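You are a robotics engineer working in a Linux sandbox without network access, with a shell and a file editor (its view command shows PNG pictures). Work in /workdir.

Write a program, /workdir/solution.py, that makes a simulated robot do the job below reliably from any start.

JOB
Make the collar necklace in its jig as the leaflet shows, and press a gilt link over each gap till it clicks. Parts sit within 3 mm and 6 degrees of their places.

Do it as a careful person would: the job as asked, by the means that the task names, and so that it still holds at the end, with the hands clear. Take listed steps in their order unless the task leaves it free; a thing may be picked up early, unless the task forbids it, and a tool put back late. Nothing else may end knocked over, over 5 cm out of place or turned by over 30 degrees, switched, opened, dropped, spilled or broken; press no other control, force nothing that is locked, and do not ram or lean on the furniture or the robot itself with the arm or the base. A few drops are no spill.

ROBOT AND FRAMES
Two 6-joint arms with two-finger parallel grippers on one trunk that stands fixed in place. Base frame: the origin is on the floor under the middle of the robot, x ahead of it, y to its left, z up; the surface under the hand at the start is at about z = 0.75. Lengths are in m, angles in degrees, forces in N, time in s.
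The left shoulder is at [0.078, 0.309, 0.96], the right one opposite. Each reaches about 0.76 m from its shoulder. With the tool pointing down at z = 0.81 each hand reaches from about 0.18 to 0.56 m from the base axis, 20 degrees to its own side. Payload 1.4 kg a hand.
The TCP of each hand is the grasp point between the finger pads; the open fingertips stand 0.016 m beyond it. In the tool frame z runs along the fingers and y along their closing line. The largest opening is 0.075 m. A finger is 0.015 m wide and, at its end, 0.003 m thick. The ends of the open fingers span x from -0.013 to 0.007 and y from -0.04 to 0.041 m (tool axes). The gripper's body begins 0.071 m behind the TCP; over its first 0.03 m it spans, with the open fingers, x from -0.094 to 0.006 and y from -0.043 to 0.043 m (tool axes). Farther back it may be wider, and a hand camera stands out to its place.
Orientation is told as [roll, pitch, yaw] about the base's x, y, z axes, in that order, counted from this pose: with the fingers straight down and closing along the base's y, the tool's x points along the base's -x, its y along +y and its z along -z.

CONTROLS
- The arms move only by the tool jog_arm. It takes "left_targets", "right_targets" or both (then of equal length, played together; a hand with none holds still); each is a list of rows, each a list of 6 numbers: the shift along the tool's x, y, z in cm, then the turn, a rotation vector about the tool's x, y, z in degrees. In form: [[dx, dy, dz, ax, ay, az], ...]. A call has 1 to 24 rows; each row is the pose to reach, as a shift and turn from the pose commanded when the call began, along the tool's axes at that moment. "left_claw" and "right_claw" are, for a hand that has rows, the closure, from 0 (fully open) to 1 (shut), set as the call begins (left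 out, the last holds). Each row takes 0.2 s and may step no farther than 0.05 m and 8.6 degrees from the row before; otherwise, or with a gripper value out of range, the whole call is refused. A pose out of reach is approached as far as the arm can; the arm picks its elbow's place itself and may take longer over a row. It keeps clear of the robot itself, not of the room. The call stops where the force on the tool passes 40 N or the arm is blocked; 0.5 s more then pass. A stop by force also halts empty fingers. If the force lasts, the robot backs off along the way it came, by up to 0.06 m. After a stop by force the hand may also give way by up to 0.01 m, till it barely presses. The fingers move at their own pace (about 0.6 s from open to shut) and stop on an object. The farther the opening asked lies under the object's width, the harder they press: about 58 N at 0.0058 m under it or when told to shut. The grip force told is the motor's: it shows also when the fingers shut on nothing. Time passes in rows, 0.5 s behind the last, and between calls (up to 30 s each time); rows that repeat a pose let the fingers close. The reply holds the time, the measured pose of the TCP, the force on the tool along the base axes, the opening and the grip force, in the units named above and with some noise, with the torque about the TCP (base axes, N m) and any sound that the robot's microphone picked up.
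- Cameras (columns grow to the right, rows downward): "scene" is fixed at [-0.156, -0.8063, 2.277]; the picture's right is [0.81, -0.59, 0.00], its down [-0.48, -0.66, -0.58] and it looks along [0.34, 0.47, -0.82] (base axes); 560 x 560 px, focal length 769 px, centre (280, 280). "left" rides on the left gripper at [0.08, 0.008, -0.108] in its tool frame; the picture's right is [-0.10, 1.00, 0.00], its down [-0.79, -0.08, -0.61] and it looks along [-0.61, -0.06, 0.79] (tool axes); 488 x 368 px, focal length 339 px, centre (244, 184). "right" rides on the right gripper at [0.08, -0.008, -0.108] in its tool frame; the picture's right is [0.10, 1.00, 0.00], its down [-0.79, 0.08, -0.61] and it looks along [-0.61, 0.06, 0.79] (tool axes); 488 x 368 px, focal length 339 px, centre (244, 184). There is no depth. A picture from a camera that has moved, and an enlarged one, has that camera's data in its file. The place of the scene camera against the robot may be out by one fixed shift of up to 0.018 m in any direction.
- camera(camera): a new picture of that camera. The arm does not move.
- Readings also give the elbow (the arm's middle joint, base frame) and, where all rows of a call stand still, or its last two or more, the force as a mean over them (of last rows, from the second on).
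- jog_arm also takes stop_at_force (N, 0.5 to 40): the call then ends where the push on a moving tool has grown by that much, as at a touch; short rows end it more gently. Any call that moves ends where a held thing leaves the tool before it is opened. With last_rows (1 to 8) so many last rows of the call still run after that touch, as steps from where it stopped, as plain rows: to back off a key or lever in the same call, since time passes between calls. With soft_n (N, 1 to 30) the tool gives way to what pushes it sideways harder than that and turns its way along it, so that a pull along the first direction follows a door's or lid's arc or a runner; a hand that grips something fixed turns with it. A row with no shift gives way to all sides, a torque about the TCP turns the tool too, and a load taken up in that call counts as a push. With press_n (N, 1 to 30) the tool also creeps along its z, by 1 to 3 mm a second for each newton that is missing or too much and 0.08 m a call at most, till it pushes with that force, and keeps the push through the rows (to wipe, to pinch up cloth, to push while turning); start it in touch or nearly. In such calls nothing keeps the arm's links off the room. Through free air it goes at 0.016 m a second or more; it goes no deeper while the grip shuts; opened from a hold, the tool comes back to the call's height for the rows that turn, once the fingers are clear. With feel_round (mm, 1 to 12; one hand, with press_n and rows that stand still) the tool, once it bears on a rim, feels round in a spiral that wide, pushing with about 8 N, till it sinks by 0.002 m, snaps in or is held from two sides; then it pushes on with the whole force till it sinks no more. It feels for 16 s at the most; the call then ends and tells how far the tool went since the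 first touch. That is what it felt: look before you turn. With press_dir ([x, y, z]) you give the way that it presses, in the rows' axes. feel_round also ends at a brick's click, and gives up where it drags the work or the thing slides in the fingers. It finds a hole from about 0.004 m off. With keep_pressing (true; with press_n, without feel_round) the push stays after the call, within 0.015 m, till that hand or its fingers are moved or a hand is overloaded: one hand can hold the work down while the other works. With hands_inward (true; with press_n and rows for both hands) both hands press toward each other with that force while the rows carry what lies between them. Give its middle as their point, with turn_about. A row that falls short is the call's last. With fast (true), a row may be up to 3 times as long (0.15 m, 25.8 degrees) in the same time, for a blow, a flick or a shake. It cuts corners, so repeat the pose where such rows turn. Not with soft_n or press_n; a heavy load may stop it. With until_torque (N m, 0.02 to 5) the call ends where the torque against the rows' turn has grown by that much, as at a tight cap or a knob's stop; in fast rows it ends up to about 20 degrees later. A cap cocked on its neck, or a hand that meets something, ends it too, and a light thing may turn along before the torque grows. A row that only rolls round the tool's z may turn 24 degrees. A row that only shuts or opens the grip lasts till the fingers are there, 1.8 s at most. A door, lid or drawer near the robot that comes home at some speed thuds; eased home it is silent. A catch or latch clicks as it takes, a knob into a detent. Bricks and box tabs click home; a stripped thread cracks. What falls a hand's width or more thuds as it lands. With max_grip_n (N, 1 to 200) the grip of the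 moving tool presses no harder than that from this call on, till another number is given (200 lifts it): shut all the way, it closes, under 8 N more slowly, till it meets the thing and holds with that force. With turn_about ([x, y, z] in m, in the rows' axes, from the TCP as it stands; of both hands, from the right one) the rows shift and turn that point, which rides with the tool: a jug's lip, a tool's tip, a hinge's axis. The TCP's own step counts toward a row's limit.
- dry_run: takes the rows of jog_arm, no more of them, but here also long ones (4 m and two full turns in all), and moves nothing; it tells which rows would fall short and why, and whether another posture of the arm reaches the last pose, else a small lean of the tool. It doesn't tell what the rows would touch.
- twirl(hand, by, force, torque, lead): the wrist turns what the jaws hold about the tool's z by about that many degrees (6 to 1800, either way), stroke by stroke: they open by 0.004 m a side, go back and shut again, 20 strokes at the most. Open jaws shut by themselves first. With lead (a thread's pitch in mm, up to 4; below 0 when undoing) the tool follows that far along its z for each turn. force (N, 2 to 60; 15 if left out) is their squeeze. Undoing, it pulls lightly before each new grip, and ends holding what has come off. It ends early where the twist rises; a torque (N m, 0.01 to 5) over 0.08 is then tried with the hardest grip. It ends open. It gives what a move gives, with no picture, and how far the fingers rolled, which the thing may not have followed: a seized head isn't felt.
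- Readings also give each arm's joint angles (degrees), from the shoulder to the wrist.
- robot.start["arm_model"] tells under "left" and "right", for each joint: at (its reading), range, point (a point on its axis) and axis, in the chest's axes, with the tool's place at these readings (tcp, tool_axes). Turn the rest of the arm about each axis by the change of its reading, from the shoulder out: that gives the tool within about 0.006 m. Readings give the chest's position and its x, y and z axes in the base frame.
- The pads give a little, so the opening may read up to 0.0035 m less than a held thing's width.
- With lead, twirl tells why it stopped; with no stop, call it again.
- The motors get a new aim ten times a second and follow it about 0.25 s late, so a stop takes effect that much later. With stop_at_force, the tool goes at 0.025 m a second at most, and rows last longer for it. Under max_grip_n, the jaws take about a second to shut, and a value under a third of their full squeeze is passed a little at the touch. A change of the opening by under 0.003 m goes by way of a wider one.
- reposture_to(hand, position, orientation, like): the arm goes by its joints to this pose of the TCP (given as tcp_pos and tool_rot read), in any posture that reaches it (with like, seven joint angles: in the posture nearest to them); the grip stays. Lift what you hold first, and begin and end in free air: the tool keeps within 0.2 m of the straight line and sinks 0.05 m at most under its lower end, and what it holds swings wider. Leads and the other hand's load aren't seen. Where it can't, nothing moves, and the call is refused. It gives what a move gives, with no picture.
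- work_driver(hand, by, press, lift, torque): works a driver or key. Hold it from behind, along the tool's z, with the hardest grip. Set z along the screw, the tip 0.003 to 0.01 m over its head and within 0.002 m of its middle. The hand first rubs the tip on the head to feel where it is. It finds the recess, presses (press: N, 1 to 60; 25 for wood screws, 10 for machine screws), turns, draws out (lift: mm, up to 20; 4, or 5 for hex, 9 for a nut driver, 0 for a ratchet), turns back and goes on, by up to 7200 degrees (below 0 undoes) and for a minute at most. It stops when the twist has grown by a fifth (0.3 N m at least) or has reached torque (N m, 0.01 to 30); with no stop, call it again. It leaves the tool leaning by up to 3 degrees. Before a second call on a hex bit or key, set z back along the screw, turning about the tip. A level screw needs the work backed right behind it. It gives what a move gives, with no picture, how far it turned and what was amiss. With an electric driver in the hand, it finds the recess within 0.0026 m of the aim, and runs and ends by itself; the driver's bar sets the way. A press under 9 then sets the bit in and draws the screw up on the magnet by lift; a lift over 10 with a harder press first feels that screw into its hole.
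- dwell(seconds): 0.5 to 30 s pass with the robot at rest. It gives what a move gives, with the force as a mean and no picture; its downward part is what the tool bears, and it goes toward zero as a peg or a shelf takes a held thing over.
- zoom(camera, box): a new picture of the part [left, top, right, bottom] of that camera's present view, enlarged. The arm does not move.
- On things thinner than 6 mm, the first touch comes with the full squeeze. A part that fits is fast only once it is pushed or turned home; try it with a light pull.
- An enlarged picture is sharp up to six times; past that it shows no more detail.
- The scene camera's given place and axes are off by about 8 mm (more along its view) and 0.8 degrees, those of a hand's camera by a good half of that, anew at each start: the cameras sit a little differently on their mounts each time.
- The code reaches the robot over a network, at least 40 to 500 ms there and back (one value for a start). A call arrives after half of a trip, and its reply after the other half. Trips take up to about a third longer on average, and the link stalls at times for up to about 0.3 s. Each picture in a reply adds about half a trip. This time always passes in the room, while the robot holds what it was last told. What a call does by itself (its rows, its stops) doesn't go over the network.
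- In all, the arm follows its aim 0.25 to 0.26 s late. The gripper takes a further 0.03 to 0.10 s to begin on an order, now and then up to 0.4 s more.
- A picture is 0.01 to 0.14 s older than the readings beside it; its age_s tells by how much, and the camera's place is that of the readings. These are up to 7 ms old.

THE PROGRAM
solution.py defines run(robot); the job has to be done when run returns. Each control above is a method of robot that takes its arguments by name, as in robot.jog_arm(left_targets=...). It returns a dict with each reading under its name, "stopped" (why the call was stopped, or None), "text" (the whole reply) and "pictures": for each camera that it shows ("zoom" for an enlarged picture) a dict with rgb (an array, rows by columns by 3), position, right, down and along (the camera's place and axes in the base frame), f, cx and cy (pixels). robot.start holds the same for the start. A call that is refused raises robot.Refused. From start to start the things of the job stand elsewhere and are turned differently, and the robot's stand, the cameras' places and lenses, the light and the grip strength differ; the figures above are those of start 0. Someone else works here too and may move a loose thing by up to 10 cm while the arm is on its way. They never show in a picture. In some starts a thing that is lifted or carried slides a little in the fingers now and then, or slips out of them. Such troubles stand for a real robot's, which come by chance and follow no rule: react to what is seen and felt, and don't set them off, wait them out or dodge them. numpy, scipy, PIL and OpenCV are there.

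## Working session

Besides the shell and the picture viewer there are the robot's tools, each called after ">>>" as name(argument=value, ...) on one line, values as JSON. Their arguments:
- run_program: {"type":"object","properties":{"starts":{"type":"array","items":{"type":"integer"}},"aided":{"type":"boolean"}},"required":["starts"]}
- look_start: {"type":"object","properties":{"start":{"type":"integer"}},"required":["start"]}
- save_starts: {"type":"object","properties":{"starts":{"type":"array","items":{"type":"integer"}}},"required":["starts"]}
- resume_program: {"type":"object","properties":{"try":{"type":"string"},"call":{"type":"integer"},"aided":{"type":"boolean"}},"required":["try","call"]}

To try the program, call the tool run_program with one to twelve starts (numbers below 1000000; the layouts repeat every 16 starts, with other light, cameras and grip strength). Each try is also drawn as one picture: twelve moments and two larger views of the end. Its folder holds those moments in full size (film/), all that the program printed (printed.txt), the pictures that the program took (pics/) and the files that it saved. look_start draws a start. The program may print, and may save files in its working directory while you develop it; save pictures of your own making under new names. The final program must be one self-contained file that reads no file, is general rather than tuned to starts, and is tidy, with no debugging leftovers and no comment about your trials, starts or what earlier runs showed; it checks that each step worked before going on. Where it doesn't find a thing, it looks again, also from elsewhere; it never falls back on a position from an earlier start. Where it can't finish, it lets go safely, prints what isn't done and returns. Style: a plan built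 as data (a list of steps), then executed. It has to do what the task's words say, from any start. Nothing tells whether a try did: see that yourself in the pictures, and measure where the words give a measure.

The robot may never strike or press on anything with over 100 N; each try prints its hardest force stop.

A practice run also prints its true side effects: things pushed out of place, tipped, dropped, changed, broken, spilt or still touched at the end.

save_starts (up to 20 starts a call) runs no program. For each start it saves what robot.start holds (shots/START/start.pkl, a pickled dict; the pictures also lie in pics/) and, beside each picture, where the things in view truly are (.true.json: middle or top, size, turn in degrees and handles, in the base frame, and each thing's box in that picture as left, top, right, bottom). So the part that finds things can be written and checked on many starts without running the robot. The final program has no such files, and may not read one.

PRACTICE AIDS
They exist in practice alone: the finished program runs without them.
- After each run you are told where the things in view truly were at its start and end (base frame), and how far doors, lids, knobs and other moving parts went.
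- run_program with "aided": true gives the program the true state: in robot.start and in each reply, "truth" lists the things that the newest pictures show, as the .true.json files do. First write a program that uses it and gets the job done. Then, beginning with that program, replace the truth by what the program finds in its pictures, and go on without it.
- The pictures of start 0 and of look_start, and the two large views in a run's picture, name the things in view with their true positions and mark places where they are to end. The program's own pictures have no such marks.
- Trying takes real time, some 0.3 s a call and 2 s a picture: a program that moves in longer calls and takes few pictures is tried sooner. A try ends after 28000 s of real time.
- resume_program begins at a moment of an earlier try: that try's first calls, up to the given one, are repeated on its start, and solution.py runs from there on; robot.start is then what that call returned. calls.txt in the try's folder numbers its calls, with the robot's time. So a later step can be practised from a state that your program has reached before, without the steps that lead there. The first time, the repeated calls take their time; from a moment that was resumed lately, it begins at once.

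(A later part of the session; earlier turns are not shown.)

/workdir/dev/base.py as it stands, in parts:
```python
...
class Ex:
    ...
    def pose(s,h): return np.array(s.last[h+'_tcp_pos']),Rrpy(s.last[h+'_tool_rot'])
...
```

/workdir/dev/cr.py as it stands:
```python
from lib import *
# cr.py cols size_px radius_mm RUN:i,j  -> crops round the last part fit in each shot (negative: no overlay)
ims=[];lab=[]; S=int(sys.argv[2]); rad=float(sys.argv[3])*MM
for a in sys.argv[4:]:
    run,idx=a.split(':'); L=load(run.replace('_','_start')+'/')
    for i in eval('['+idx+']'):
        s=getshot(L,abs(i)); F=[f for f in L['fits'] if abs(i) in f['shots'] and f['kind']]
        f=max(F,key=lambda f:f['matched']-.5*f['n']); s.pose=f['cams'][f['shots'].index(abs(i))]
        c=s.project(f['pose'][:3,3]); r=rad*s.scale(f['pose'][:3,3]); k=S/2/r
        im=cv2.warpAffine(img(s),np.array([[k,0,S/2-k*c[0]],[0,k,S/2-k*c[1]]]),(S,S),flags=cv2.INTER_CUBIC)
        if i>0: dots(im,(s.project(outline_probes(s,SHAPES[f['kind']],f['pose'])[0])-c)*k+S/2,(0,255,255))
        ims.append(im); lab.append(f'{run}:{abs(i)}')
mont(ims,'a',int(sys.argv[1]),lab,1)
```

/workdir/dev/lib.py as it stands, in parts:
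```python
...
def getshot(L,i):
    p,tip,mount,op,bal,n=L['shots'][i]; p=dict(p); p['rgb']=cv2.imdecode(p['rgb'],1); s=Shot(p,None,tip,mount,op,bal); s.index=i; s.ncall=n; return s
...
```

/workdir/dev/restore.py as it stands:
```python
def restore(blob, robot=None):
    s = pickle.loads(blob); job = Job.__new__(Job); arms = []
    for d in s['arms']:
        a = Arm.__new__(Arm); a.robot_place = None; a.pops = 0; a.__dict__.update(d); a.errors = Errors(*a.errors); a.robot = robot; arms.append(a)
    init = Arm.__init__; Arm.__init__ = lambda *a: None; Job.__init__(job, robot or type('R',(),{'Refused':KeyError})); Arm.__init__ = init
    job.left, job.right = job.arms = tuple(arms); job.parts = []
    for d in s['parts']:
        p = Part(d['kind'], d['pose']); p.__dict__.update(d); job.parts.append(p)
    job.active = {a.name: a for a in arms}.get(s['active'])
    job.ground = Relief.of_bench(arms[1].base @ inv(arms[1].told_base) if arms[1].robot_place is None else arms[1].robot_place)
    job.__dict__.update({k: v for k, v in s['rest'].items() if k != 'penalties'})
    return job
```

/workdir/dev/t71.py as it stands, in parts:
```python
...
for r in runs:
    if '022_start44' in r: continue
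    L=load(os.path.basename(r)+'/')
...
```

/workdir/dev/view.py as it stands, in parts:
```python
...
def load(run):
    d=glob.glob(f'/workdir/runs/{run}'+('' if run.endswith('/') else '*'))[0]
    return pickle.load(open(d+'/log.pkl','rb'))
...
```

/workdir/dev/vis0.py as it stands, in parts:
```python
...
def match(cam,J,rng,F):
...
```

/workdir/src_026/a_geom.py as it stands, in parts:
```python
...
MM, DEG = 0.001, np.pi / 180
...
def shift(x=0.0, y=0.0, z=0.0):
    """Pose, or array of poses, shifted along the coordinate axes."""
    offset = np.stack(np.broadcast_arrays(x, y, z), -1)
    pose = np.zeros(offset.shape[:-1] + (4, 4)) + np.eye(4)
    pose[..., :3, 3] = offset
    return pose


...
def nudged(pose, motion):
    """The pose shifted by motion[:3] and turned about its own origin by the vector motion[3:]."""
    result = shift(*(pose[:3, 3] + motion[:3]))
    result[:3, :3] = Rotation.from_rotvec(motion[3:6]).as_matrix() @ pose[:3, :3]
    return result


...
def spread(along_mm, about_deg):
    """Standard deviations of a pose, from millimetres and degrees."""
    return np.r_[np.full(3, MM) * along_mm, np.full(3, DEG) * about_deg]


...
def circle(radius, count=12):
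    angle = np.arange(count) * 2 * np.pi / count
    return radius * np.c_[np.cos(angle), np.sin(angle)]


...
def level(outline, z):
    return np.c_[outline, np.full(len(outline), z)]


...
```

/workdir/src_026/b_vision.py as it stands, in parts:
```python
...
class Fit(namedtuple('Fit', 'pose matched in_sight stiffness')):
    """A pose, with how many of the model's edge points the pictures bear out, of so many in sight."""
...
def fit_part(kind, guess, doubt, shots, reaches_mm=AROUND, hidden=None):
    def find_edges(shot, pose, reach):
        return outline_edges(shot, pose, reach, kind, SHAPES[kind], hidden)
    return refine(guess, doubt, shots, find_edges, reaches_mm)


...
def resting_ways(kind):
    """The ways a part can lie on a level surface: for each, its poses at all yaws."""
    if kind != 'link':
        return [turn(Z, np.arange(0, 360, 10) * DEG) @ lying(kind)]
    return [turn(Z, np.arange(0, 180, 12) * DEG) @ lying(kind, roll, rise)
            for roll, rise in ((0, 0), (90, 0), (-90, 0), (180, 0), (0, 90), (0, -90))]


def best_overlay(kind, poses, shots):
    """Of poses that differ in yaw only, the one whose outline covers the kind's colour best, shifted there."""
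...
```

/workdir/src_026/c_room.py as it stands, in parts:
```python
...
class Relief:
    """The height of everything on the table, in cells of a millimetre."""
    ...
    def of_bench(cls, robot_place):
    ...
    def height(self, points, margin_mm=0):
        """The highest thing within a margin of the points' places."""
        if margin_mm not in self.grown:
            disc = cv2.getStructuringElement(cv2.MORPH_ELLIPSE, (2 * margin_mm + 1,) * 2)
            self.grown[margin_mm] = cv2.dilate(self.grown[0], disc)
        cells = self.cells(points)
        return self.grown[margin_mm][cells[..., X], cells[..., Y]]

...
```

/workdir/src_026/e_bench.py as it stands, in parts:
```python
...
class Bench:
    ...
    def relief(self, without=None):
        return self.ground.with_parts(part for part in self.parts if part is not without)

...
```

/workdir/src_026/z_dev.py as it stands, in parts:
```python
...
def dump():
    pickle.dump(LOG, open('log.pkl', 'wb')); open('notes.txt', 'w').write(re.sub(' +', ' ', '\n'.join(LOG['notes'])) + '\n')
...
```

View /workdir/pics/a.png

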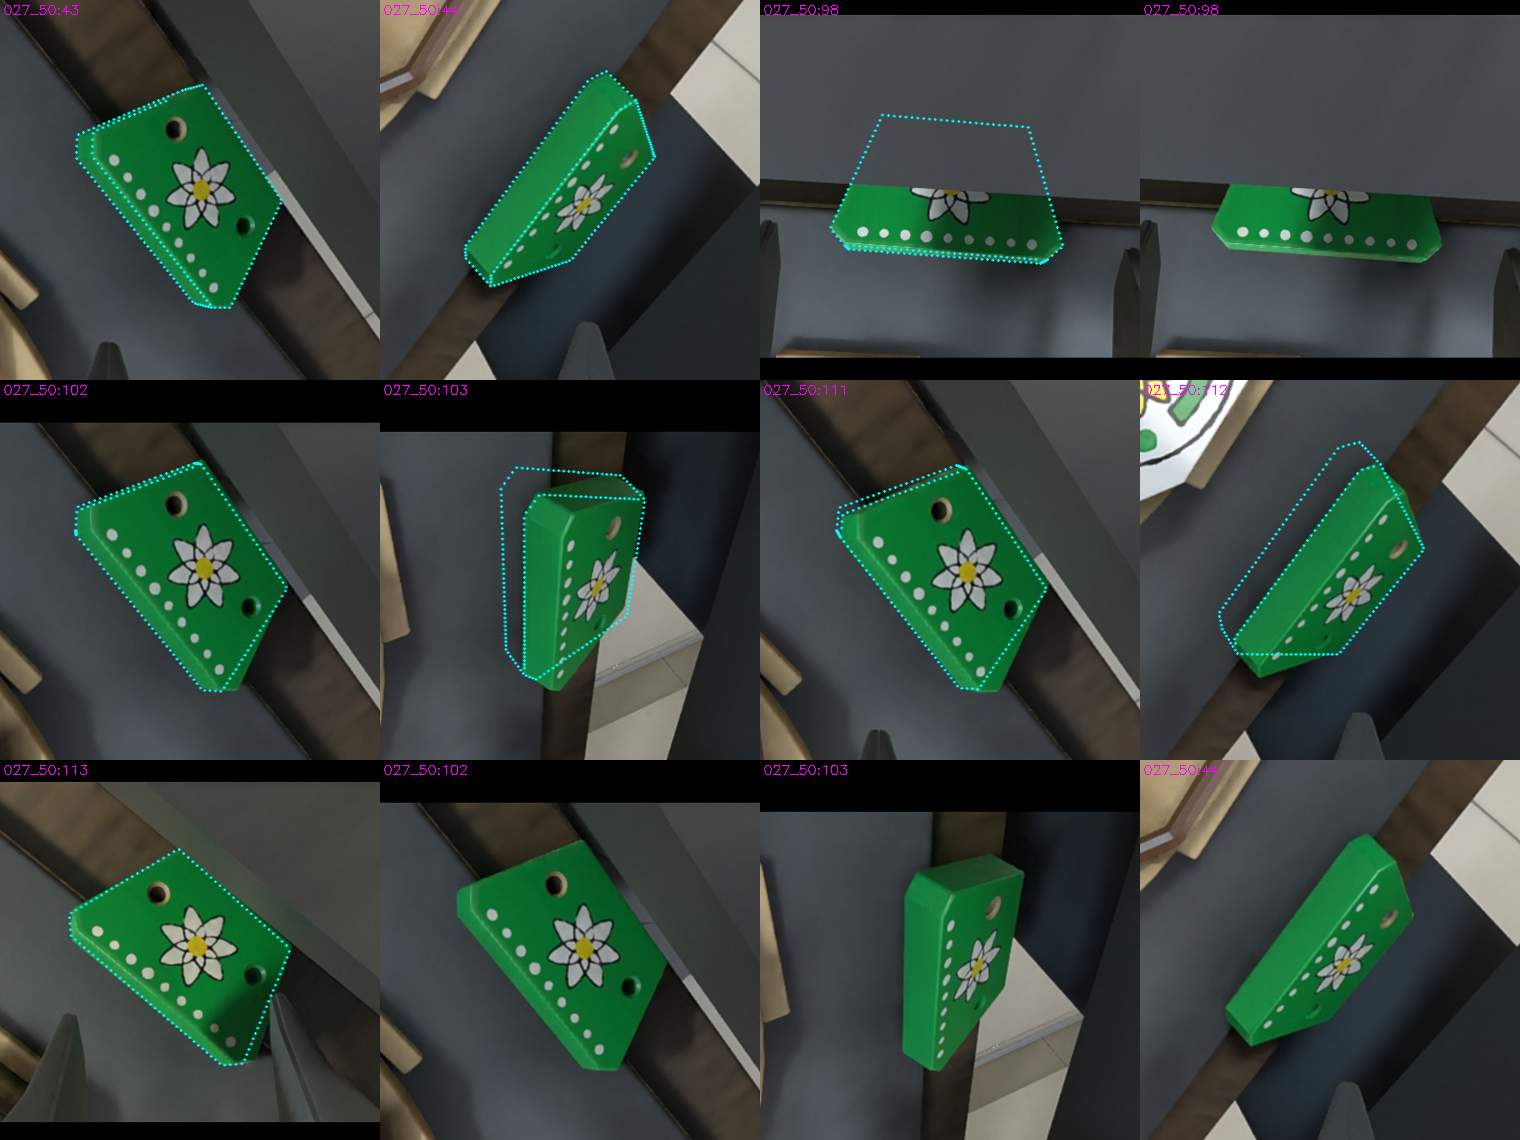

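```bash
cd /workdir/dev; grep -l recognise *.py; cat t66.py; for f in $(grep -l "recognise(" t*.py | tail -2); do echo "--- $f"; cat $f; done
```

```text
t10.py
t53.py
from lib import *
import re
n=0
for d in sorted(sum((glob.glob(f'../runs/{r}_*') for r in sys.argv[1:]),[])):
    for l in open(d+'/notes.txt'):
        m=re.search(r'examine (\w+) .*share ([\d.]+).* tilt (\d+) err \[(.*)\] yaw (\S+) truetilt (\d+)',l)
        if m:
            e=np.array(m[4].split(),float); n+=1
            if (norm(e)<14 and (abs(int(m[3])-int(m[6]))>14 or norm(e)>4.5)) or float(m[2])<.7: print(d[8:11]+'_'+d.split('start')[1],l.strip()[:170])
print(n)
--- t10.py
from lib import *
D=pickle.load(open('D.pkl','rb')); g=Relief.of_bench(shift(-.6)); ims=[];lab=[];O=[]
for n,(st,kind,t,P,sh) in enumerate(D):
    if (kind=='link')!=(sys.argv[1]=='link') or not sh: continue
    spot=P+[.003,-.003,0]; spot[2]=min(g.height(P),.758); t0=time.time(); f=recognise(kind,spot,sh,g); T=f.pose
    yaw=np.degrees(np.arctan2(T[1,0],T[0,0])); tilt=np.degrees(np.arccos(T[2,2]))
    print(n,st,kind,(P/MM).round(),((T[:3,3]-P)/MM).round(1),round((yaw-t['yaw']+180)%360-180,1),t['tilt'],round(tilt,1),round(f.share,2),f.in_sight); O.append((n,T))
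    for s in sh:
        ims.append(crop(overlay(s,kind,T),s.project(T[:3,3]),90 if kind=="link" else 150)); lab.append(n)
print(time.time()-t0); pickle.dump(O,open(f'O{sys.argv[1]}.pkl','wb'))
sel=eval(sys.argv[2]) if len(sys.argv)>2 else lab; mont([i for i,l in zip(ims,lab) if l in sel],"a",int(sys.argv[3]),[l for l in lab if l in sel],float(sys.argv[4]))
--- t53.py
from lib import *
# on-end recognition
for run,P in (('018_5',(162,-214)),('018_8',(138,-308))):
    L=load(run.replace('_','_start')+'/'); job=restore(L['states'][14][2]); k=0
    import re
    for n in L['notes']:
        m=re.match(r'\[\d+/(\d+)\] examine link \[ *([-\d.]+) +([-\d.]+)',n)
        if m and norm(np.array([float(m[2]),float(m[3])])-P)<25 and k<5:
            k+=1; S=[getshot(L,int(m[1])-j) for j in (2,1)]; t=time.time(); p=np.array([float(m[2]),float(m[3]),768])*MM
            f=recognise('link',np.r_[p[:2],np.percentile(job.ground.height(p+level(circle(.012),0)),30)],S,job.ground)
            print(run,m[1],p[:2]/MM,f.pose[:3,3]/MM,f.pose[2,:3],round(f.share,2),round(f.matched),round(time.time()-t,1))
```

```bash
cd /workdir; for s in 11 12; do echo == $s; awk '/STEP join link 160/{f=1} f' runs/027_start$s/notes.txt | grep -E "INJECT|tamp|TAMP|heard|pressed|SEAT|SETBACK|FINAL|STEP" | cut -c1-110 | grep -v "^.\{0,12\}FINAL.*True" | head -90; done
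```

```text
== 11
[465/144] STEP join link 160 cpu 107
[480/147] INJECT no press
[487/149] SEAT [-0.2 -0. 2.1 -2.6 0.1 0.7] share 0.80/118 at [-71.4 25.8 787.4] tilt 3 err [-0.2 -0.2 -0.6] ya
[487/149] tamp 160 left 0.5
[491/150] REPLY None ['heard: snap'] [-2.0, 2.2, 9.2]
[491/150] pressed [-0. 0.1 -4.8 -0.1 -0.2 -0.1]
[493/150] STEP join link 120 cpu 111
[509/153] REPLY None ['heard: snap'] [-4.4, -5.3, 7.9]
[509/153] pressed [ 0.3 0.1 -2.6 0.2 -0.2 -0.1]
[512/153] STEP join link 80 cpu 113
[533/156] INJECT no press
[540/158] SEAT [-0.2 -0.9 2.2 -0.7 0.1 0. ] share 0.88/116 at [ 12.8 73.9 787.5] tilt 1 err [-0.2 -0.1 -0.5] y
[540/158] tamp 80 left 1.1342558
[544/159] REPLY None ['heard: snap'] [-0.6, -0.2, 7.5]
[544/159] pressed [ 0.8 -0.1 -3.7 -0.1 -0.4 -0. ]
[546/159] STEP join link 40 cpu 116
[586/167] REPLY None ['heard: snap'] [-5.0, -4.5, 6.8]
[586/167] pressed [ 2.2 1.4 -2.2 0.3 -0.5 -0. ]
[589/167] STEP join link 0 cpu 136
[627/175] INJECT no press
[634/177] SEAT [-0.3 -0.6 2.2 2.3 1.3 0.1] share 0.72/116 at [ 75.4 0.3 787.5] tilt 3 err [ 15.5 -49.6 0.5] ya
[634/177] tamp 0 left 3.5292315
[642/178] REPLY None ['heard: snap'] [3.6, -2.7, 4.4]
[642/178] pressed [ 6.6 -3. -3.5 -0.8 -1.7 0.1]
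[644/178] STEP join link -40 cpu 157
[660/181] INJECT no press
[667/183] SEAT [-0.5 -0.5 2.1 -1.4 -3.2 -0.6] share 0.77/122 at [ 58.1 -48.1 787.4] tilt 3 err [-0.1 0.8 -0.6]
[667/183] tamp -40 left 3.7006924
[672/184] REPLY None ['heard: snap'] [0.4, -1.0, 4.1]
[672/184] pressed [ 6.4 -4. -4. -0.9 -1.5 0. ]
[674/184] STEP join link -80 cpu 160
[750/202] REPLY None ['heard: snap'] [-0.2, -0.2, 0.3]
[753/202] STEP join link -120 cpu 217
[816/215] INJECT no press
[823/217] SEAT [-0.6 -0.3 1.9 0.5 -0.2 0.9] share 0.61/116 at [-37.3 -65.8 787.2] tilt 1 err [-0.3 0.1 -0.8] y
[823/217] tamp -120 right 1.4080179
[829/218] REPLY None ['heard: snap'] [3.3, 2.2, 8.3]
[829/218] pressed [ 0.7 0.6 -3.3 0.3 -0.4 0.2]
[831/218] STEP join link -160 cpu 259
[867/226] REPLY None ['heard: snap'] [-9.1, -5.7, 10.2]
[867/226] pressed [ 2.9 0.3 -4.1 -0. -1.9 -0.9]
[870/226] STEP secure None None cpu 279
[870/226] tamp 160 left 0.5
[875/227] pressed [ 0.8 -0.5 -5.7 0. -0. 0.1]
[876/227] pressed [ 0.3 -2. -6.7 -0.5 -0. -0.3]
[878/227] tamp 120 left 0.5
[882/228] pressed [ 1.4 -0.6 -4. -0.2 -0.3 -0. ]
[883/228] pressed [ 1.2 -1.4 -5.4 -0.5 -0.4 -0.2]
[885/228] tamp 80 left 1.1342558
[890/229] pressed [ 0.7 -0.3 -3.7 -0.2 -0.4 -0. ]
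[891/229] pressed [ 0.4 -1.5 -4.8 -0.6 -0.6 -0.3]
[893/229] tamp 40 left 2.77738
[897/230] pressed [ 0.8 -0.3 -5.2 -0.2 -0.6 0.2]
[898/230] pressed [ 2.6 -1.2 -6. -0.3 -0.8 -0. ]
[900/230] tamp 0 left 3.5292315
[905/231] pressed [ 6.9 -3. -2.6 -0.8 -1.7 0.1]
[908/231] tamp -40 left 3.7006924
[914/232] pressed [ 6.7 -3.9 -4.7 -0.8 -1.5 0. ]
[917/232] tamp -80 right 2.6597693
[923/233] pressed [ 1.8 1.7 -1.6 0.5 -0.7 0.1]
[924/233] pressed [ 1.8 2.1 -3.1 0.5 -0.9 0. ]
[926/233] tamp -120 right 1.4129194
[931/234] pressed [ 0.2 0.3 -5.3 0.1 -0.1 0. ]
[932/234] pressed [ 1.3 1.8 -6.2 0.7 -0.6 0.2]
[934/234] tamp -160 left 0.5
[941/235] pressed [ 0. 0.5 -4.3 0.1 -0.1 -0. ]
[942/235] pressed [ 0.4 0.6 -5.1 0.3 -0.5 0.3]
[948/237] SEAT [ 0.4 -1.3 0.4 6.3 -0.4 -0.3] share 0.92/151 at [-88.8 0.4 775.8] tilt 6 err [ 0.2 -0.6 0.8] ya
[948/237] FINAL white 180 False
[948/237] SEAT [ 0. -0.1 0.1 1.5 -1.1 -0.3] share 0.98/73 at [-60.2 50.5 775.5] tilt 2 err [-1.2 -0.5 0.5] yaw
[948/237] SEAT [-0.3 0.2 -0.4 -0. 0.2 -0.6] share 0.92/122 at [-60.2 -50.9 775. ] tilt 0 err [-1.2 -0.9 -0. ] 
[948/237] SEAT [-0. 0.3 0. -0.1 0.1 0.4] share 0.38/10 at [-13.7 77.8 775.4] tilt 0 err [-1.7 -0.2 0.4] yaw 0.
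[948/237] FINAL green 100 False
[948/237] SEAT [-0.2 -0.2 0.3 -0.3 0.1 -0.1] share 0.98/63 at [ 39.1 68.1 775.7] tilt 0 err [-2.9 -0.9 0.7] ya
[948/237] SEAT [-0. -0.4 0.7 -0.1 0.7 -0.3] share 0.92/117 at [ 39.2 -67.8 776.1] tilt 1 err [-1.8 -0.8 1.1] y
[948/237] SEAT [ 0.4 -0.1 -0. 0.3 -0.6 -1.4] share 0.93/81 at [ 74. 26.5 775.4] tilt 1 err [-2. -0.5 0.4] yaw 
[948/237] SEAT [-0.2 0.1 -0.1 0.8 0.3 -0.2] share 0.93/126 at [ 74.1 -26.7 775.3] tilt 1 err [-1.9 -0.7 0.3] y
[948/237] SEAT [ 0. -0.1 0.1 -0.9 0.1 0.5] share 0.96/152 at [-13.7 -77.4 775.5] tilt 1 err [-1.7 -0.4 0.5] ya
[948/237] SEAT [ 0.2 -0.3 1.1 1.5 -0.9 -0.7] share 0.87/76 at [-71. 26. 786.4] tilt 2 err [-2.1 -0.9 -0.6] yaw
[948/237] SEAT [ 1.4 -0. -0.3 -0.8 0.3 -0.1] share 0.84/38 at [-36.8 66.4 785. ] tilt 1 err [-0.8 0.4 -2. ] ya
[948/237] SEAT [ 0.1 2.5 1.2 -0.6 -0.7 1.3] share 0.58/19 at [ 13.7 77.3 786.5] tilt 1 err [-1.3 2.2 -0.5] yaw
[948/237] SEAT [0.5 0.4 0.8 2. 1.2 0.3] share 0.76/56 at [ 58.8 48.6 786.1] tilt 2 err [-1.1 -0.2 -0.9] yaw 0.
[948/237] SEAT [ 0.4 -0.1 0.9 6.8 -1.1 -0.2] share 0.94/56 at [ 75.8 -0.4 786.2] tilt 7 err [17.3 47.6 -0.8] y
[948/237] SEAT [-0.2 -0.1 0.2 2.6 4. 0.3] share 0.79/86 at [ 58.2 -48.6 785.5] tilt 5 err [-0.5 -0.5 -1.5] yaw
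[948/237] SEAT [ 0.1 -0.6 0.9 -1.7 -0.4 -0.4] share 0.75/97 at [ 13. -74.2 786.2] tilt 2 err [-2.1 -0.1 -0.8] 
[948/237] SEAT [ 0.9 -0.4 1.7 1.3 -1.1 -0.6] share 0.72/82 at [-38.6 -65. 787. ] tilt 2 err [-1.7 0. 0. ] yaw 
[948/237] SEAT [ 0.1 -0.7 1.1 -1.1 0. -0.9] share 0.77/109 at [-70.7 -25.6 786.4] tilt 1 err [-33.6 39.4 -0.6]
[948/237] STEP withdraw None None cpu 282
== 12
[410/129] STEP join link 160 cpu 66
[428/132] INJECT no press
[435/134] SEAT [ 0. -0.2 1.5 -3.6 -0.4 0.3] share 0.79/117 at [-71.2 25.9 786.8] tilt 4 err [ 0.1 -0.1 -1.2] y
[435/134] tamp 160 left 0.5
[439/135] REPLY None ['heard: snap'] [1.0, -2.2, 10.1]
[439/135] pressed [ 0.3 0.3 -4.1 0.1 -0.1 0.2]
[441/135] STEP join link 120 cpu 69
[458/138] REPLY None ['heard: snap'] [-4.4, 1.8, 10.5]
[458/138] pressed [ 1.3 -1.4 -3.2 -0.4 -0.3 0.1]
[461/138] STEP join link 80 cpu 71
[475/141] INJECT no press
[482/143] SEAT [ 0.4 -0.4 1.5 -13.8 0.7 -0.3] share 0.84/118 at [ 13.5 74.3 786.8] tilt 14 err [50.3 7.4 -0.1]
[482/143] tamp 80 left 0.5
[487/144] REPLY None ['heard: snap'] [5.2, -0.6, 8.9]
[487/144] pressed [ 0.6 -0.3 -3.1 -0.1 -0.1 0.1]
[489/144] STEP join link 40 cpu 75
[507/147] REPLY None ['heard: snap'] [-1.0, -1.7, 6.1]
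[507/147] pressed [ 1. 0.4 -2.6 0.3 -0.4 -0.1]
[510/147] STEP join link 0 cpu 77
[530/150] INJECT no press
[537/152] SEAT [-0.1 -0.1 1.8 0. 0.8 0.6] share 0.87/118 at [ 75.9 0.1 787.1] tilt 1 err [-1.1 0.1 -0.9] yaw 0
[537/152] tamp 0 left 2.576675
[543/153] REPLY None ['heard: snap'] [-1.5, 0.6, 3.9]
[543/153] pressed [ 5.2 -3.1 -2.7 -0.8 -1.3 -0.1]
[545/153] STEP join link -40 cpu 79
[560/156] REPLY None ['heard: snap'] [-4.2, -3.0, -0.3]
[560/156] INJECT no press
[563/156] STEP join link -80 cpu 81
[585/160] REPLY None ['heard: snap'] [0.4, -0.2, 7.7]
[585/160] pressed [ 1.1 0.4 -2.5 0.1 -0.3 -0.1]
[588/160] STEP join link -120 cpu 82
[650/173] INJECT no press
[657/175] SEAT [-0.7 -0.3 1.3 -0.4 0.4 -0.2] share 0.61/120 at [-37.2 -65.9 786.6] tilt 1 err [-0.2 0.1 -1.4] 
[657/175] tamp -120 right 0.5
[661/176] REPLY None ['heard: snap'] [-1.1, -0.7, 5.9]
[661/176] pressed [ 0.4 0.5 -5.7 0.1 -0. -0.1]
[663/176] STEP join link -160 cpu 123
[713/184] REPLY None ['heard: snap'] [-9.1, -8.2, 13.5]
[713/184] pressed [ 2.8 0.4 -4. -0. -1.8 -1.2]
[716/184] STEP secure None None cpu 142
[716/184] tamp 160 left 0.5
[725/185] pressed [ 0.4 0.4 -3. 0.2 -0.3 0.3]
[726/185] pressed [ 0.8 1.1 -4.2 0.3 -0.5 0.4]
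[728/185] tamp 120 left 0.5
[732/186] pressed [-0.9 -0.1 -5.5 -0.1 0.2 -0.1]
[733/186] pressed [-1.3 -1.3 -6.4 -0.6 -0.1 -0.3]
[735/186] tamp 80 left 0.5
[740/187] pressed [ 0.8 -1. -3.2 -0.3 -0.3 -0. ]
[741/187] pressed [ 0.5 -1.9 -4.5 -0.8 -0.2 -0.3]
[743/187] tamp 40 left 1.303085
[748/188] pressed [ 1. -0.6 -2.9 -0.3 -0.6 -0.1]
[749/188] pressed [ 0.6 -1.7 -4.1 -0.7 -0.7 -0.4]
[751/188] tamp 0 left 2.576675
[757/189] pressed [ 6.3 -3.5 -2.8 -1. -1.7 -0. ]
[760/189] tamp -40 left 2.8116715
[767/190] pressed [ 2.9 -2.2 -4.4 -0.7 -1. -0.1]
[768/190] pressed [ 10.6 -7.7 -19.1 -2. -2.7 0. ]
[771/190] tamp -80 right 1.1933892
[777/191] pressed [-0. 0.7 -4.7 0.2 0.2 0. ]
[778/191] pressed [-0.1 1.4 -5.7 0.6 -0.2 0. ]
[780/191] tamp -120 right 0.5
[784/192] pressed [-0. 0.8 -4.6 0.1 0. -0. ]
[785/192] pressed [-0.6 2. -5.4 0.5 0.1 0.4]
[787/192] tamp -160 left 0.5
[793/193] pressed [ 0.6 -0.4 -4.5 -0.1 -0.1 0.1]
[794/193] pressed [ 0.8 -0.3 -5.2 0.1 -0.3 0.1]
[800/195] SEAT [-0.3 0. 0.2 -0.5 0.1 -0.3] share 1.00/28 at [-60.5 50.3 775.6] tilt 1 err [-1.5 -0.7 0.6] yaw 
[800/195] SEAT [-0.3 0.1 -0.4 0.5 0.3 -0.3] share 0.97/161 at [-60.1 -50.9 775. ] tilt 1 err [-1.1 -0.9 0. ] y
[800/195] SEAT [0.2 0.1 0.3 0.1 0.8 0.6] share 1.00/40 at [-13.5 77.6 775.7] tilt 1 err [-1.5 -1.4 0.7] yaw 0.
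[800/195] SEAT [ 0.4 -0.4 0.8 0.2 -0.1 -0.5] share 0.97/69 at [-14. -77. 776.2] tilt 0 err [-2. -0. 1.2] yaw -
[800/195] SEAT [ 0.4 -0.2 0. 0.3 0.1 -0.3] share 0.82/85 at [ 39.6 67.7 775.4] tilt 0 err [-1.4 -1.3 0.4] yaw 
[800/195] SEAT [-0.3 0.2 -0.2 0. -0.2 -0.9] share 0.93/163 at [ 39.7 -68.2 775.2] tilt 0 err [-0.3 -0.2 0.2] y
[800/195] SEAT [ 0.2 0.1 0. 0.9 -0. -0.3] share 0.95/124 at [ 74.1 26.8 775.4] tilt 1 err [-0.9 -0.2 0.4] yaw 
[800/195] SEAT [-0.1 -0. -0.2 0.5 -0.2 0.2] share 0.92/108 at [ 74. -26.8 775.2] tilt 1 err [-1. -0.8 0.2] yaw
[800/195] SEAT [ 0.7 -1.3 1.8 3.3 -1.8 -0.5] share 0.92/109 at [-88.8 0.7 777.2] tilt 4 err [ 0.2 -0.3 2.2] ya
[800/195] FINAL white 180 False
[800/195] SEAT [ 0.1 0.2 -0.4 0.8 -0.1 -0.6] share 0.99/59 at [-71.5 26.1 784.9] tilt 1 err [-1.6 -0.8 -2.1] y
[800/195] SEAT [-0. 0. 0. 0. 0. 0.] share 0.00/0 at [-38. 65.8 785.3] tilt 0 err [-2. -0.2 -1.7] yaw 0.0 truet
[800/195] FINAL link 120 False
[800/195] SEAT [0.7 1. 0. 0. 1.4 1. ] share 0.72/54 at [ 14.1 75.6 785.3] tilt 1 err [50. 9.6 -1.7] yaw -39.0 
[800/195] SEAT [0.7 1.1 0.5 4.2 1. 0.6] share 0.94/55 at [ 59.5 48.9 785.8] tilt 4 err [-0.3 0.2 -1.2] yaw 0.6
[800/195] SEAT [ 0.2 -0.3 1.1 2.6 0.5 0.3] share 0.87/97 at [ 75.7 -0.2 786.4] tilt 3 err [-1.1 -0.2 -0.6] yaw
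[800/195] SEAT [-0.4 -0.7 1.1 -0.3 -1.8 -1.3] share 0.84/86 at [ 57.9 -48.1 786.4] tilt 2 err [43.8 25.8 -0.6]
[800/195] SEAT [ 0.6 -0.8 1.3 1.4 -1.8 -1.8] share 0.84/88 at [ 12.5 -74.1 786.6] tilt 2 err [-1.6 -0.2 -0.4] 
[800/195] SEAT [-2.2 -0.5 0.3 -0.8 -6.6 0.8] share 0.75/87 at [-35.8 -66.4 785.6] tilt 7 err [ 0.8 -1.1 -1.3] 
[800/195] SEAT [ 0.2 -0.3 0.5 0.3 0.7 -0.3] share 0.80/87 at [-71.1 -25.7 785.8] tilt 1 err [-1.1 -0.8 -1.2] y
[800/195] STEP withdraw None None cpu 146
```

```bash
cd /workdir/dev; cat > t75.py <<'E'
from lib import *
import re,os
# regression set of examinations
D=[]
for d in sorted(glob.glob('/workdir/runs/02[01267]_start*')):
    if '022_start44' in d: continue
    L=load(os.path.basename(d)+'/'); job=restore(L['states'][1][2])
    for l in L['notes']:
        m=re.match(r'\[\d+/(\d+)\] examine (\w+) \[(.*?)\] share ([\d.]+)/\d+ at \[(.*?)\] tilt (\d+) err \[(.*)\] yaw (\S+) truetilt (\d+)',l)
        if not m: continue
        v=lambda s:np.array(s.split(),float)
        D.append(dict(run=os.path.basename(d).replace('start',''),i=int(m[1]),kind=m[2],point=v(m[3])*MM,share=float(m[4]),at=v(m[5]),tilt=int(m[6]),err=v(m[7]),truetilt=int(m[9]),place=job.left.robot_place,shots=[L['shots'][int(m[1])-j] for j in (2,1)]))
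pickle.dump(D,open('EX.pkl','wb')); print(len(D))
P=[d for d in D if d['kind']!='link']
print(len(P),np.percentile([d['share'] for d in P if norm(d['err'])<6],[0,1,2,5,10,50]))
for n,d in enumerate(D):
    if d['kind']!='link' and (d['truetilt']>3 or d['share']<.8 or d['tilt']>3): print(n,d['run'],d['i'],d['kind'],d['share'],d['at'],d['tilt'],d['truetilt'],d['err'])
P=[d for d in D if d['kind']=='link']
print(len(P),np.percentile([d['share'] for d in P if norm(d['err'])<6],[0,1,2,5,10,50]))
E
python3 t75.py
```

```text
768
328 [0.29 0.62 0.8  0.88 0.91 0.98]
0 020_20 37 red 0.91 [-103.8  380.3  763. ] 12 12 [-1.8  2.3  1. ]
3 020_20 43 green 0.98 [ 17.6 378.  763.4] 12 13 [-1.4  2.   1.4]
36 020_21 51 yellow 0.89 [-80.2 372.7 764.6] 14 15 [-2.2  0.7  1.6]
61 020_8 43 green 1.0 [ 48.2 379.4 762.5] 10 11 [-0.8 -0.6  0.5]
66 020_8 53 white 0.0 [ 112.  -441.5  746.4] 12 0 [ 276.  -206.5  -16.6]
85 020_9 37 red 1.0 [-81.6 381.5 761.5] 11 12 [-0.6  0.5  0.5]
86 020_9 39 red 0.39 [-155.  -292.2  767.6] 7 0 [-4.   3.8  4.6]
90 020_9 47 blue 0.98 [  5.5 378.1 762.3] 13 14 [-0.5  0.1  0.3]
93 020_9 53 white 0.19 [ 157.7 -465.4  742.6] 9 0 [ 308.7 -169.4  -20.4]
104 020_9 82 red 0.9 [119.  384.7 761.6] 14 14 [-0.   0.7  1.6]
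176 021_34 43 green 0.89 [-183.2   24.8  760.9] 20 20 [-1.2 -0.2 -0.1]
178 021_34 47 blue 0.96 [ 32.5 380.5 762.6] 11 12 [-0.5  1.5  0.6]
200 021_35 37 red 0.91 [-128.8  382.2  763.9] 10 11 [-0.8  1.2  2.9]
207 021_35 51 yellow 0.93 [-182.5  214.4  762.9] 22 22 [-2.5  0.4  0.9]
208 021_35 53 white 1.0 [ -45.2 -390.1  761. ] 9 9 [-0.2 -0.1  1. ]
232 021_38 43 green 0.95 [-147.6  376.3  762.2] 18 19 [-0.6 -0.7  1.2]
234 021_38 47 blue 0.99 [ 36.8 382.4 760.9] 13 13 [-0.2 -0.6  0.9]
257 021_39 47 blue 0.93 [  9.4 376.  763. ] 22 22 [0.4 2.  1. ]
258 021_39 49 yellow 0.98 [-76.8 387.8 763.1] 9 11 [-1.8  1.8  2.1]
291 021_42 37 red 0.94 [-45.7 380.5 760.7] 12 13 [-0.7 -0.5 -0.3]
296 021_42 47 blue 1.0 [-134.9  376.5  762.2] 12 12 [-0.9 -0.5  0.2]
357 022_34 43 green 0.9 [-183.    24.7  761.2] 19 20 [-1.  -0.3  0.2]
359 022_34 47 blue 0.97 [ 31.4 380.3 763.3] 11 12 [-1.6  1.3  1.3]
380 022_45 38 red 0.92 [-106.   373.7  764. ] 14 14 [0.  0.7 1. ]
381 022_45 40 red 0.89 [ 51.6 380.4 762. ] 13 14 [0.6 0.4 1. ]
387 022_45 52 yellow 0.95 [-32.2 391.2 761.1] 10 11 [-0.2  1.2  1.1]
388 022_45 54 white 0.61 [-144.  -255.3  765.1] 0 0 [-0.  -1.3  2.1]
401 022_45 114 green 0.98 [-38.7 225.  770.2] 26 26 [0.3 1.  0.2]
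402 022_45 119 green 0.48 [ 70.6 234.3 762.9] 0 0 [ 4.6 11.3 -0.1]
429 022_46 47 blue 0.93 [-182.1  144.9  761.8] 21 22 [-2.1  0.9 -0.2]
451 022_46 166 yellow 0.0 [-116.   127.5  775.4] 0 0 [-55.   76.5   0.4]
484 026_105 39 red 1.0 [-82.5 382.2 761.4] 11 12 [-1.5  1.2  0.4]
485 026_105 41 red 0.94 [118.8 384.1 761. ] 14 14 [-0.2  0.1  1. ]
489 026_105 49 blue 0.97 [  5.2 378.4 762.4] 13 14 [-0.8  0.4  0.4]
492 026_105 55 white 0.29 [-146.1 -294.5  762.6] 0 0 [ 4.9  1.5 -0.4]
493 026_105 57 white 0.08 [-199.6   30.5  770.9] 0 0 [ -25.6 -172.5    7.9]
494 026_105 59 white 0.0 [-94.  402.  752.4] 0 12 [-13.   21.   -8.6]
495 026_105 61 white 0.21 [222.6 292.7 768.9] 0 14 [103.6 -91.3   8.9]
543 026_112 55 white 0.0 [  91.3 -413.9  767.5] 0 0 [217.3 -66.9   4.5]
563 026_114 45 green 0.64 [-182.    25.9  756.9] 0 20 [ 0.   0.9 -4.1]
565 026_114 49 blue 0.97 [ 30.  380.3 762. ] 12 12 [-3.   1.3 -0. ]
579 026_114 104 green 0.79 [-183.    25.4  761.1] 20 20 [-0.   0.4  0.1]
595 026_126 49 blue 0.98 [-181.1  145.8  761.8] 21 22 [-1.1  1.8 -0.2]
610 026_126 108 green 0.77 [ -0.7  -0.8 774. ] 0 0 [ 0.3 -0.8 -1. ]
620 026_141 39 red 0.95 [-105.4  373.6  764. ] 14 14 [0.6 0.6 1. ]
621 026_141 41 red 1.0 [ 51.5 380.5 762.2] 13 14 [0.5 0.5 1.2]
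627 026_141 53 yellow 0.91 [-32.  390.6 760.9] 10 11 [0.  0.6 0.9]
654 026_149 53 yellow 0.87 [-80.  372.9 764.3] 14 15 [-2.   0.9  1.3]
750 027_50 45 green 0.94 [-183.    25.4  761. ] 20 20 [-1.   0.4  0. ]
752 027_50 49 blue 0.96 [ 32.3 379.6 763.1] 11 12 [-0.7  0.6  1.1]
766 027_50 104 green 0.57 [-182.1   25.6  757.5] 0 20 [-0.1  0.6 -3.5]
767 027_50 113 green 0.6 [-182.5   25.6  756.3] 0 20 [-0.5  0.6 -4.7]
440 [0.67 0.73 0.76 0.79 0.84 0.93]
```

```bash
cd /workdir/dev; cat > t76.py <<'E'
from lib import *
D=pickle.load(open('EX.pkl','rb'))
for n in (563,766,767,750):
    d=D[n]; kind=d['kind']; shots=[getshot(d,i) for i in (0,1)]; relief=Relief.of_bench(d['place']); p=d['point']
    spot=np.r_[p[:2],np.percentile(relief.height(p+level(circle(.012),0)),30)]; print(n,spot/MM)
    def fitted(guess, tilt): return fit_part(kind, guess, spread(8, (tilt, tilt, 10)), shots, hidden=relief.hides)
    show=lambda t,f:print('  ',t,(f.pose[:3,3]/MM).round(1),f.pose[:3,2].round(2),round(np.arctan2(f.pose[1,0],f.pose[0,0])/DEG),round(f.matched),f.in_sight)
    g=best_overlay(kind, shift(*spot) @ resting_ways(kind)[0], shots); show('ov',Fit(g,0,0,0))
    f=fitted(g,.05); show('flat',f)
    for a in (12,22):
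      for lean in circle(a*DEG,4): show(a,fitted(nudged(f.pose,np.r_[0,0,0,lean,0]),10))
E
python3 t76.py; grep -n "examine white\|spots white" ../runs/026_start105/notes.txt ../runs/022_start45/notes.txt | cut -c1-220; python3 cr.py 4 380 55 026_105:53,54 020_9:37,38 022_45:52,53 026_126:106,107
```

```text
563 [-174.    8.  750.]
   ov [-183.    26.   761.4] [0. 0. 1.] -90 0 0
   flat [-182.    25.9  756.9] [-0. -0.  1.] -91 173 270
   12 [-182.1   25.6  756.9] [-0.01 -0.04  1.  ] -92 173 270
   12 [-182.    25.7  756.9] [-0.01 -0.03  1.  ] -91 172 270
   12 [-181.9   25.7  757. ] [-0.01 -0.02  1.  ] -91 174 271
   12 [-181.9   25.7  757. ] [-0.01 -0.02  1.  ] -91 171 271
   22 [-182.8   26.3  756.2] [-0.08 -0.18  0.98] -92 114 208
   22 [-182.    25.6  756.9] [-0.01 -0.03  1.  ] -92 172 270
   22 [-182.1   25.6  758.7] [-0.01  0.13  0.99] -91 139 295
   22 [-182.8   25.3  760.8] [-0.35 -0.01  0.94] -91 291 344
766 [-176.   28.  750.]
   ov [-183.5   25.   761.4] [0. 0. 1.] -90 0 0
   flat [-182.1   25.6  757.5] [ 0. -0.  1.] -91 152 268
   12 [-182.3   25.2  759.4] [-0.01 -0.11  0.99] -90 144 250
   12 [-182.1   25.5  757.7] [ 0.01 -0.04  1.  ] -91 165 268
   12 [-182.2   25.6  757.5] [ 0.01 -0.03  1.  ] -91 150 248
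   12 [-182.1   25.5  757.6] [ 0.01 -0.03  1.  ] -91 162 268
   22 [-182.6   25.5  759.9] [ 0.01 -0.25  0.97] -90 136 255
   22 [-182.4   25.4  758.5] [ 0.05 -0.04  1.  ] -91 162 271
   22 [-182.3   25.4  760.1] [-0.01  0.18  0.98] -91 124 302
   22 [-182.9   25.4  761.1] [-0.34 -0.01  0.94] -91 313 343
767 [-176.    8.  750.]
   ov [-183.5   26.   761.4] [0. 0. 1.] -90 0 0
   flat [-182.5   25.6  756.3] [-0. -0.  1.] -91 150 252
   12 [-182.5   25.6  756.3] [-0.01 -0.03  1.  ] -92 160 250
   12 [-182.5   25.6  756.3] [-0.01 -0.03  1.  ] -92 159 251
   12 [-182.5   25.5  756.3] [-0.01 -0.03  1.  ] -92 159 251
   12 [-182.5   25.6  756.3] [-0.01 -0.03  1.  ] -92 160 251
   22 [-182.4   25.6  757.9] [-0.04 -0.11  0.99] -91 137 250
   22 [-182.5   25.6  756.3] [-0.01 -0.03  1.  ] -92 161 251
   22 [-182.7   25.   761.4] [-0.    0.24  0.97] -91 138 285
   22 [-183.2   25.5  760.8] [-0.34 -0.01  0.94] -91 316 344
750 [-174.    8.  750.]
   ov [-183.    24.5  764.4] [0. 0. 1.] -90 0 0
   flat [-182.8   24.9  766.1] [-0. -0.  1.] -91 171 311
   12 [-183.1   25.5  761. ] [-0.33 -0.01  0.94] -91 313 344
   12 [-183.1   25.5  761.1] [-0.33 -0.01  0.94] -91 314 344
   12 [-183.1   25.5  761.1] [-0.33 -0.    0.94] -91 303 344
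   12 [-183.    25.4  761. ] [-0.34 -0.01  0.94] -91 317 339
   22 [-182.1   24.8  761.5] [-0.21 -0.1   0.97] -88 158 316
   22 [-182.9   25.4  760.7] [ 0.21 -0.02  0.98] -91 163 277
   22 [-183.    25.4  761. ] [-0.34 -0.01  0.94] -91 318 344
   22 [-183.    25.4  761. ] [-0.34 -0.01  0.94] -91 316 338
../runs/026_start105/notes.txt:18:[124/53] spots white [[28, -147, -295], [17, -212, 12], [15, -111, 420], [14, 206, 306]]
../runs/026_start105/notes.txt:19:[130/55] examine white [-148. -296. 768.] share 0.29/371 at [-146.1 -294.5 762.6] tilt 0 err [ 4.9 1.5 -0.4] yaw -69.3 truetilt 0
../runs/026_start105/notes.txt:20:[134/57] examine white [-212. 12. 768.] share 0.08/286 at [-199.6 30.5 770.9] tilt 0 err [ -25.6 -172.5 7.9] yaw 130.6 truetilt 0
../runs/026_start105/notes.txt:21:[140/59] examine white [-112. 420. 768.] share 0.00/167 at [-94. 402. 752.4] tilt 0 err [-13. 21. -8.6] yaw -50.0 truetilt 12
../runs/026_start105/notes.txt:22:[144/61] examine white [206. 306. 768.] share 0.21/179 at [222.6 292.7 768.9] tilt 0 err [103.6 -91.3 8.9] yaw 175.7 truetilt 14
../runs/026_start105/notes.txt:33:[197/86] spots white [[29, -145, -299], [22, -25, 408], [11, 196, -439]]
../runs/026_start105/notes.txt:34:[201/88] examine white [-146. -300. 768.] share 0.95/352 at [-150.7 -296.4 764.5] tilt 0 err [ 0.3 -0.4 1.5] yaw 0.1 truetilt 0
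../runs/026_start105/notes.txt:42:[220/93] examine white [ 0. 0. 780.] share 0.96/355 at [ -0.6 0.3 775. ] tilt 0 err [ 0.4 -0.7 0. ] yaw 0.1 truetilt 0
../runs/022_start45/notes.txt:18:[119/52] spots white [[14, -123, -245], [13, 200, -213], [11, 58, -523], [8, 166, -521], [8, -121, 404]]
../runs/022_start45/notes.txt:19:[124/54] examine white [-124. -246. 768.] share 0.61/230 at [-144. -255.3 765.1] tilt 0 err [-0. -1.3 2.1] yaw 71.0 truetilt 0
../runs/022_start45/notes.txt:36:[190/85] spots white [[44, -135, -249], [14, 100, -227], [13, 114, -215], [13, 70, -103], [13, 48, -257], [12, -37, 266], [10, 108, -81], [10, 62, 146], [10, -113, 144], [10, -121, 110], 
../runs/022_start45/notes.txt:37:[194/87] examine white [-136. -250. 768.] share 0.90/359 at [-145.1 -256.3 764.6] tilt 0 err [-1.1 -2.3 1.6] yaw 0.2 truetilt 0
../runs/022_start45/notes.txt:44:[214/92] examine white [-135. 110. 768.] share 0.98/370 at [-134.4 110.6 763.9] tilt 0 err [-0.4 1.6 0.9] yaw -0.2 truetilt 0
```

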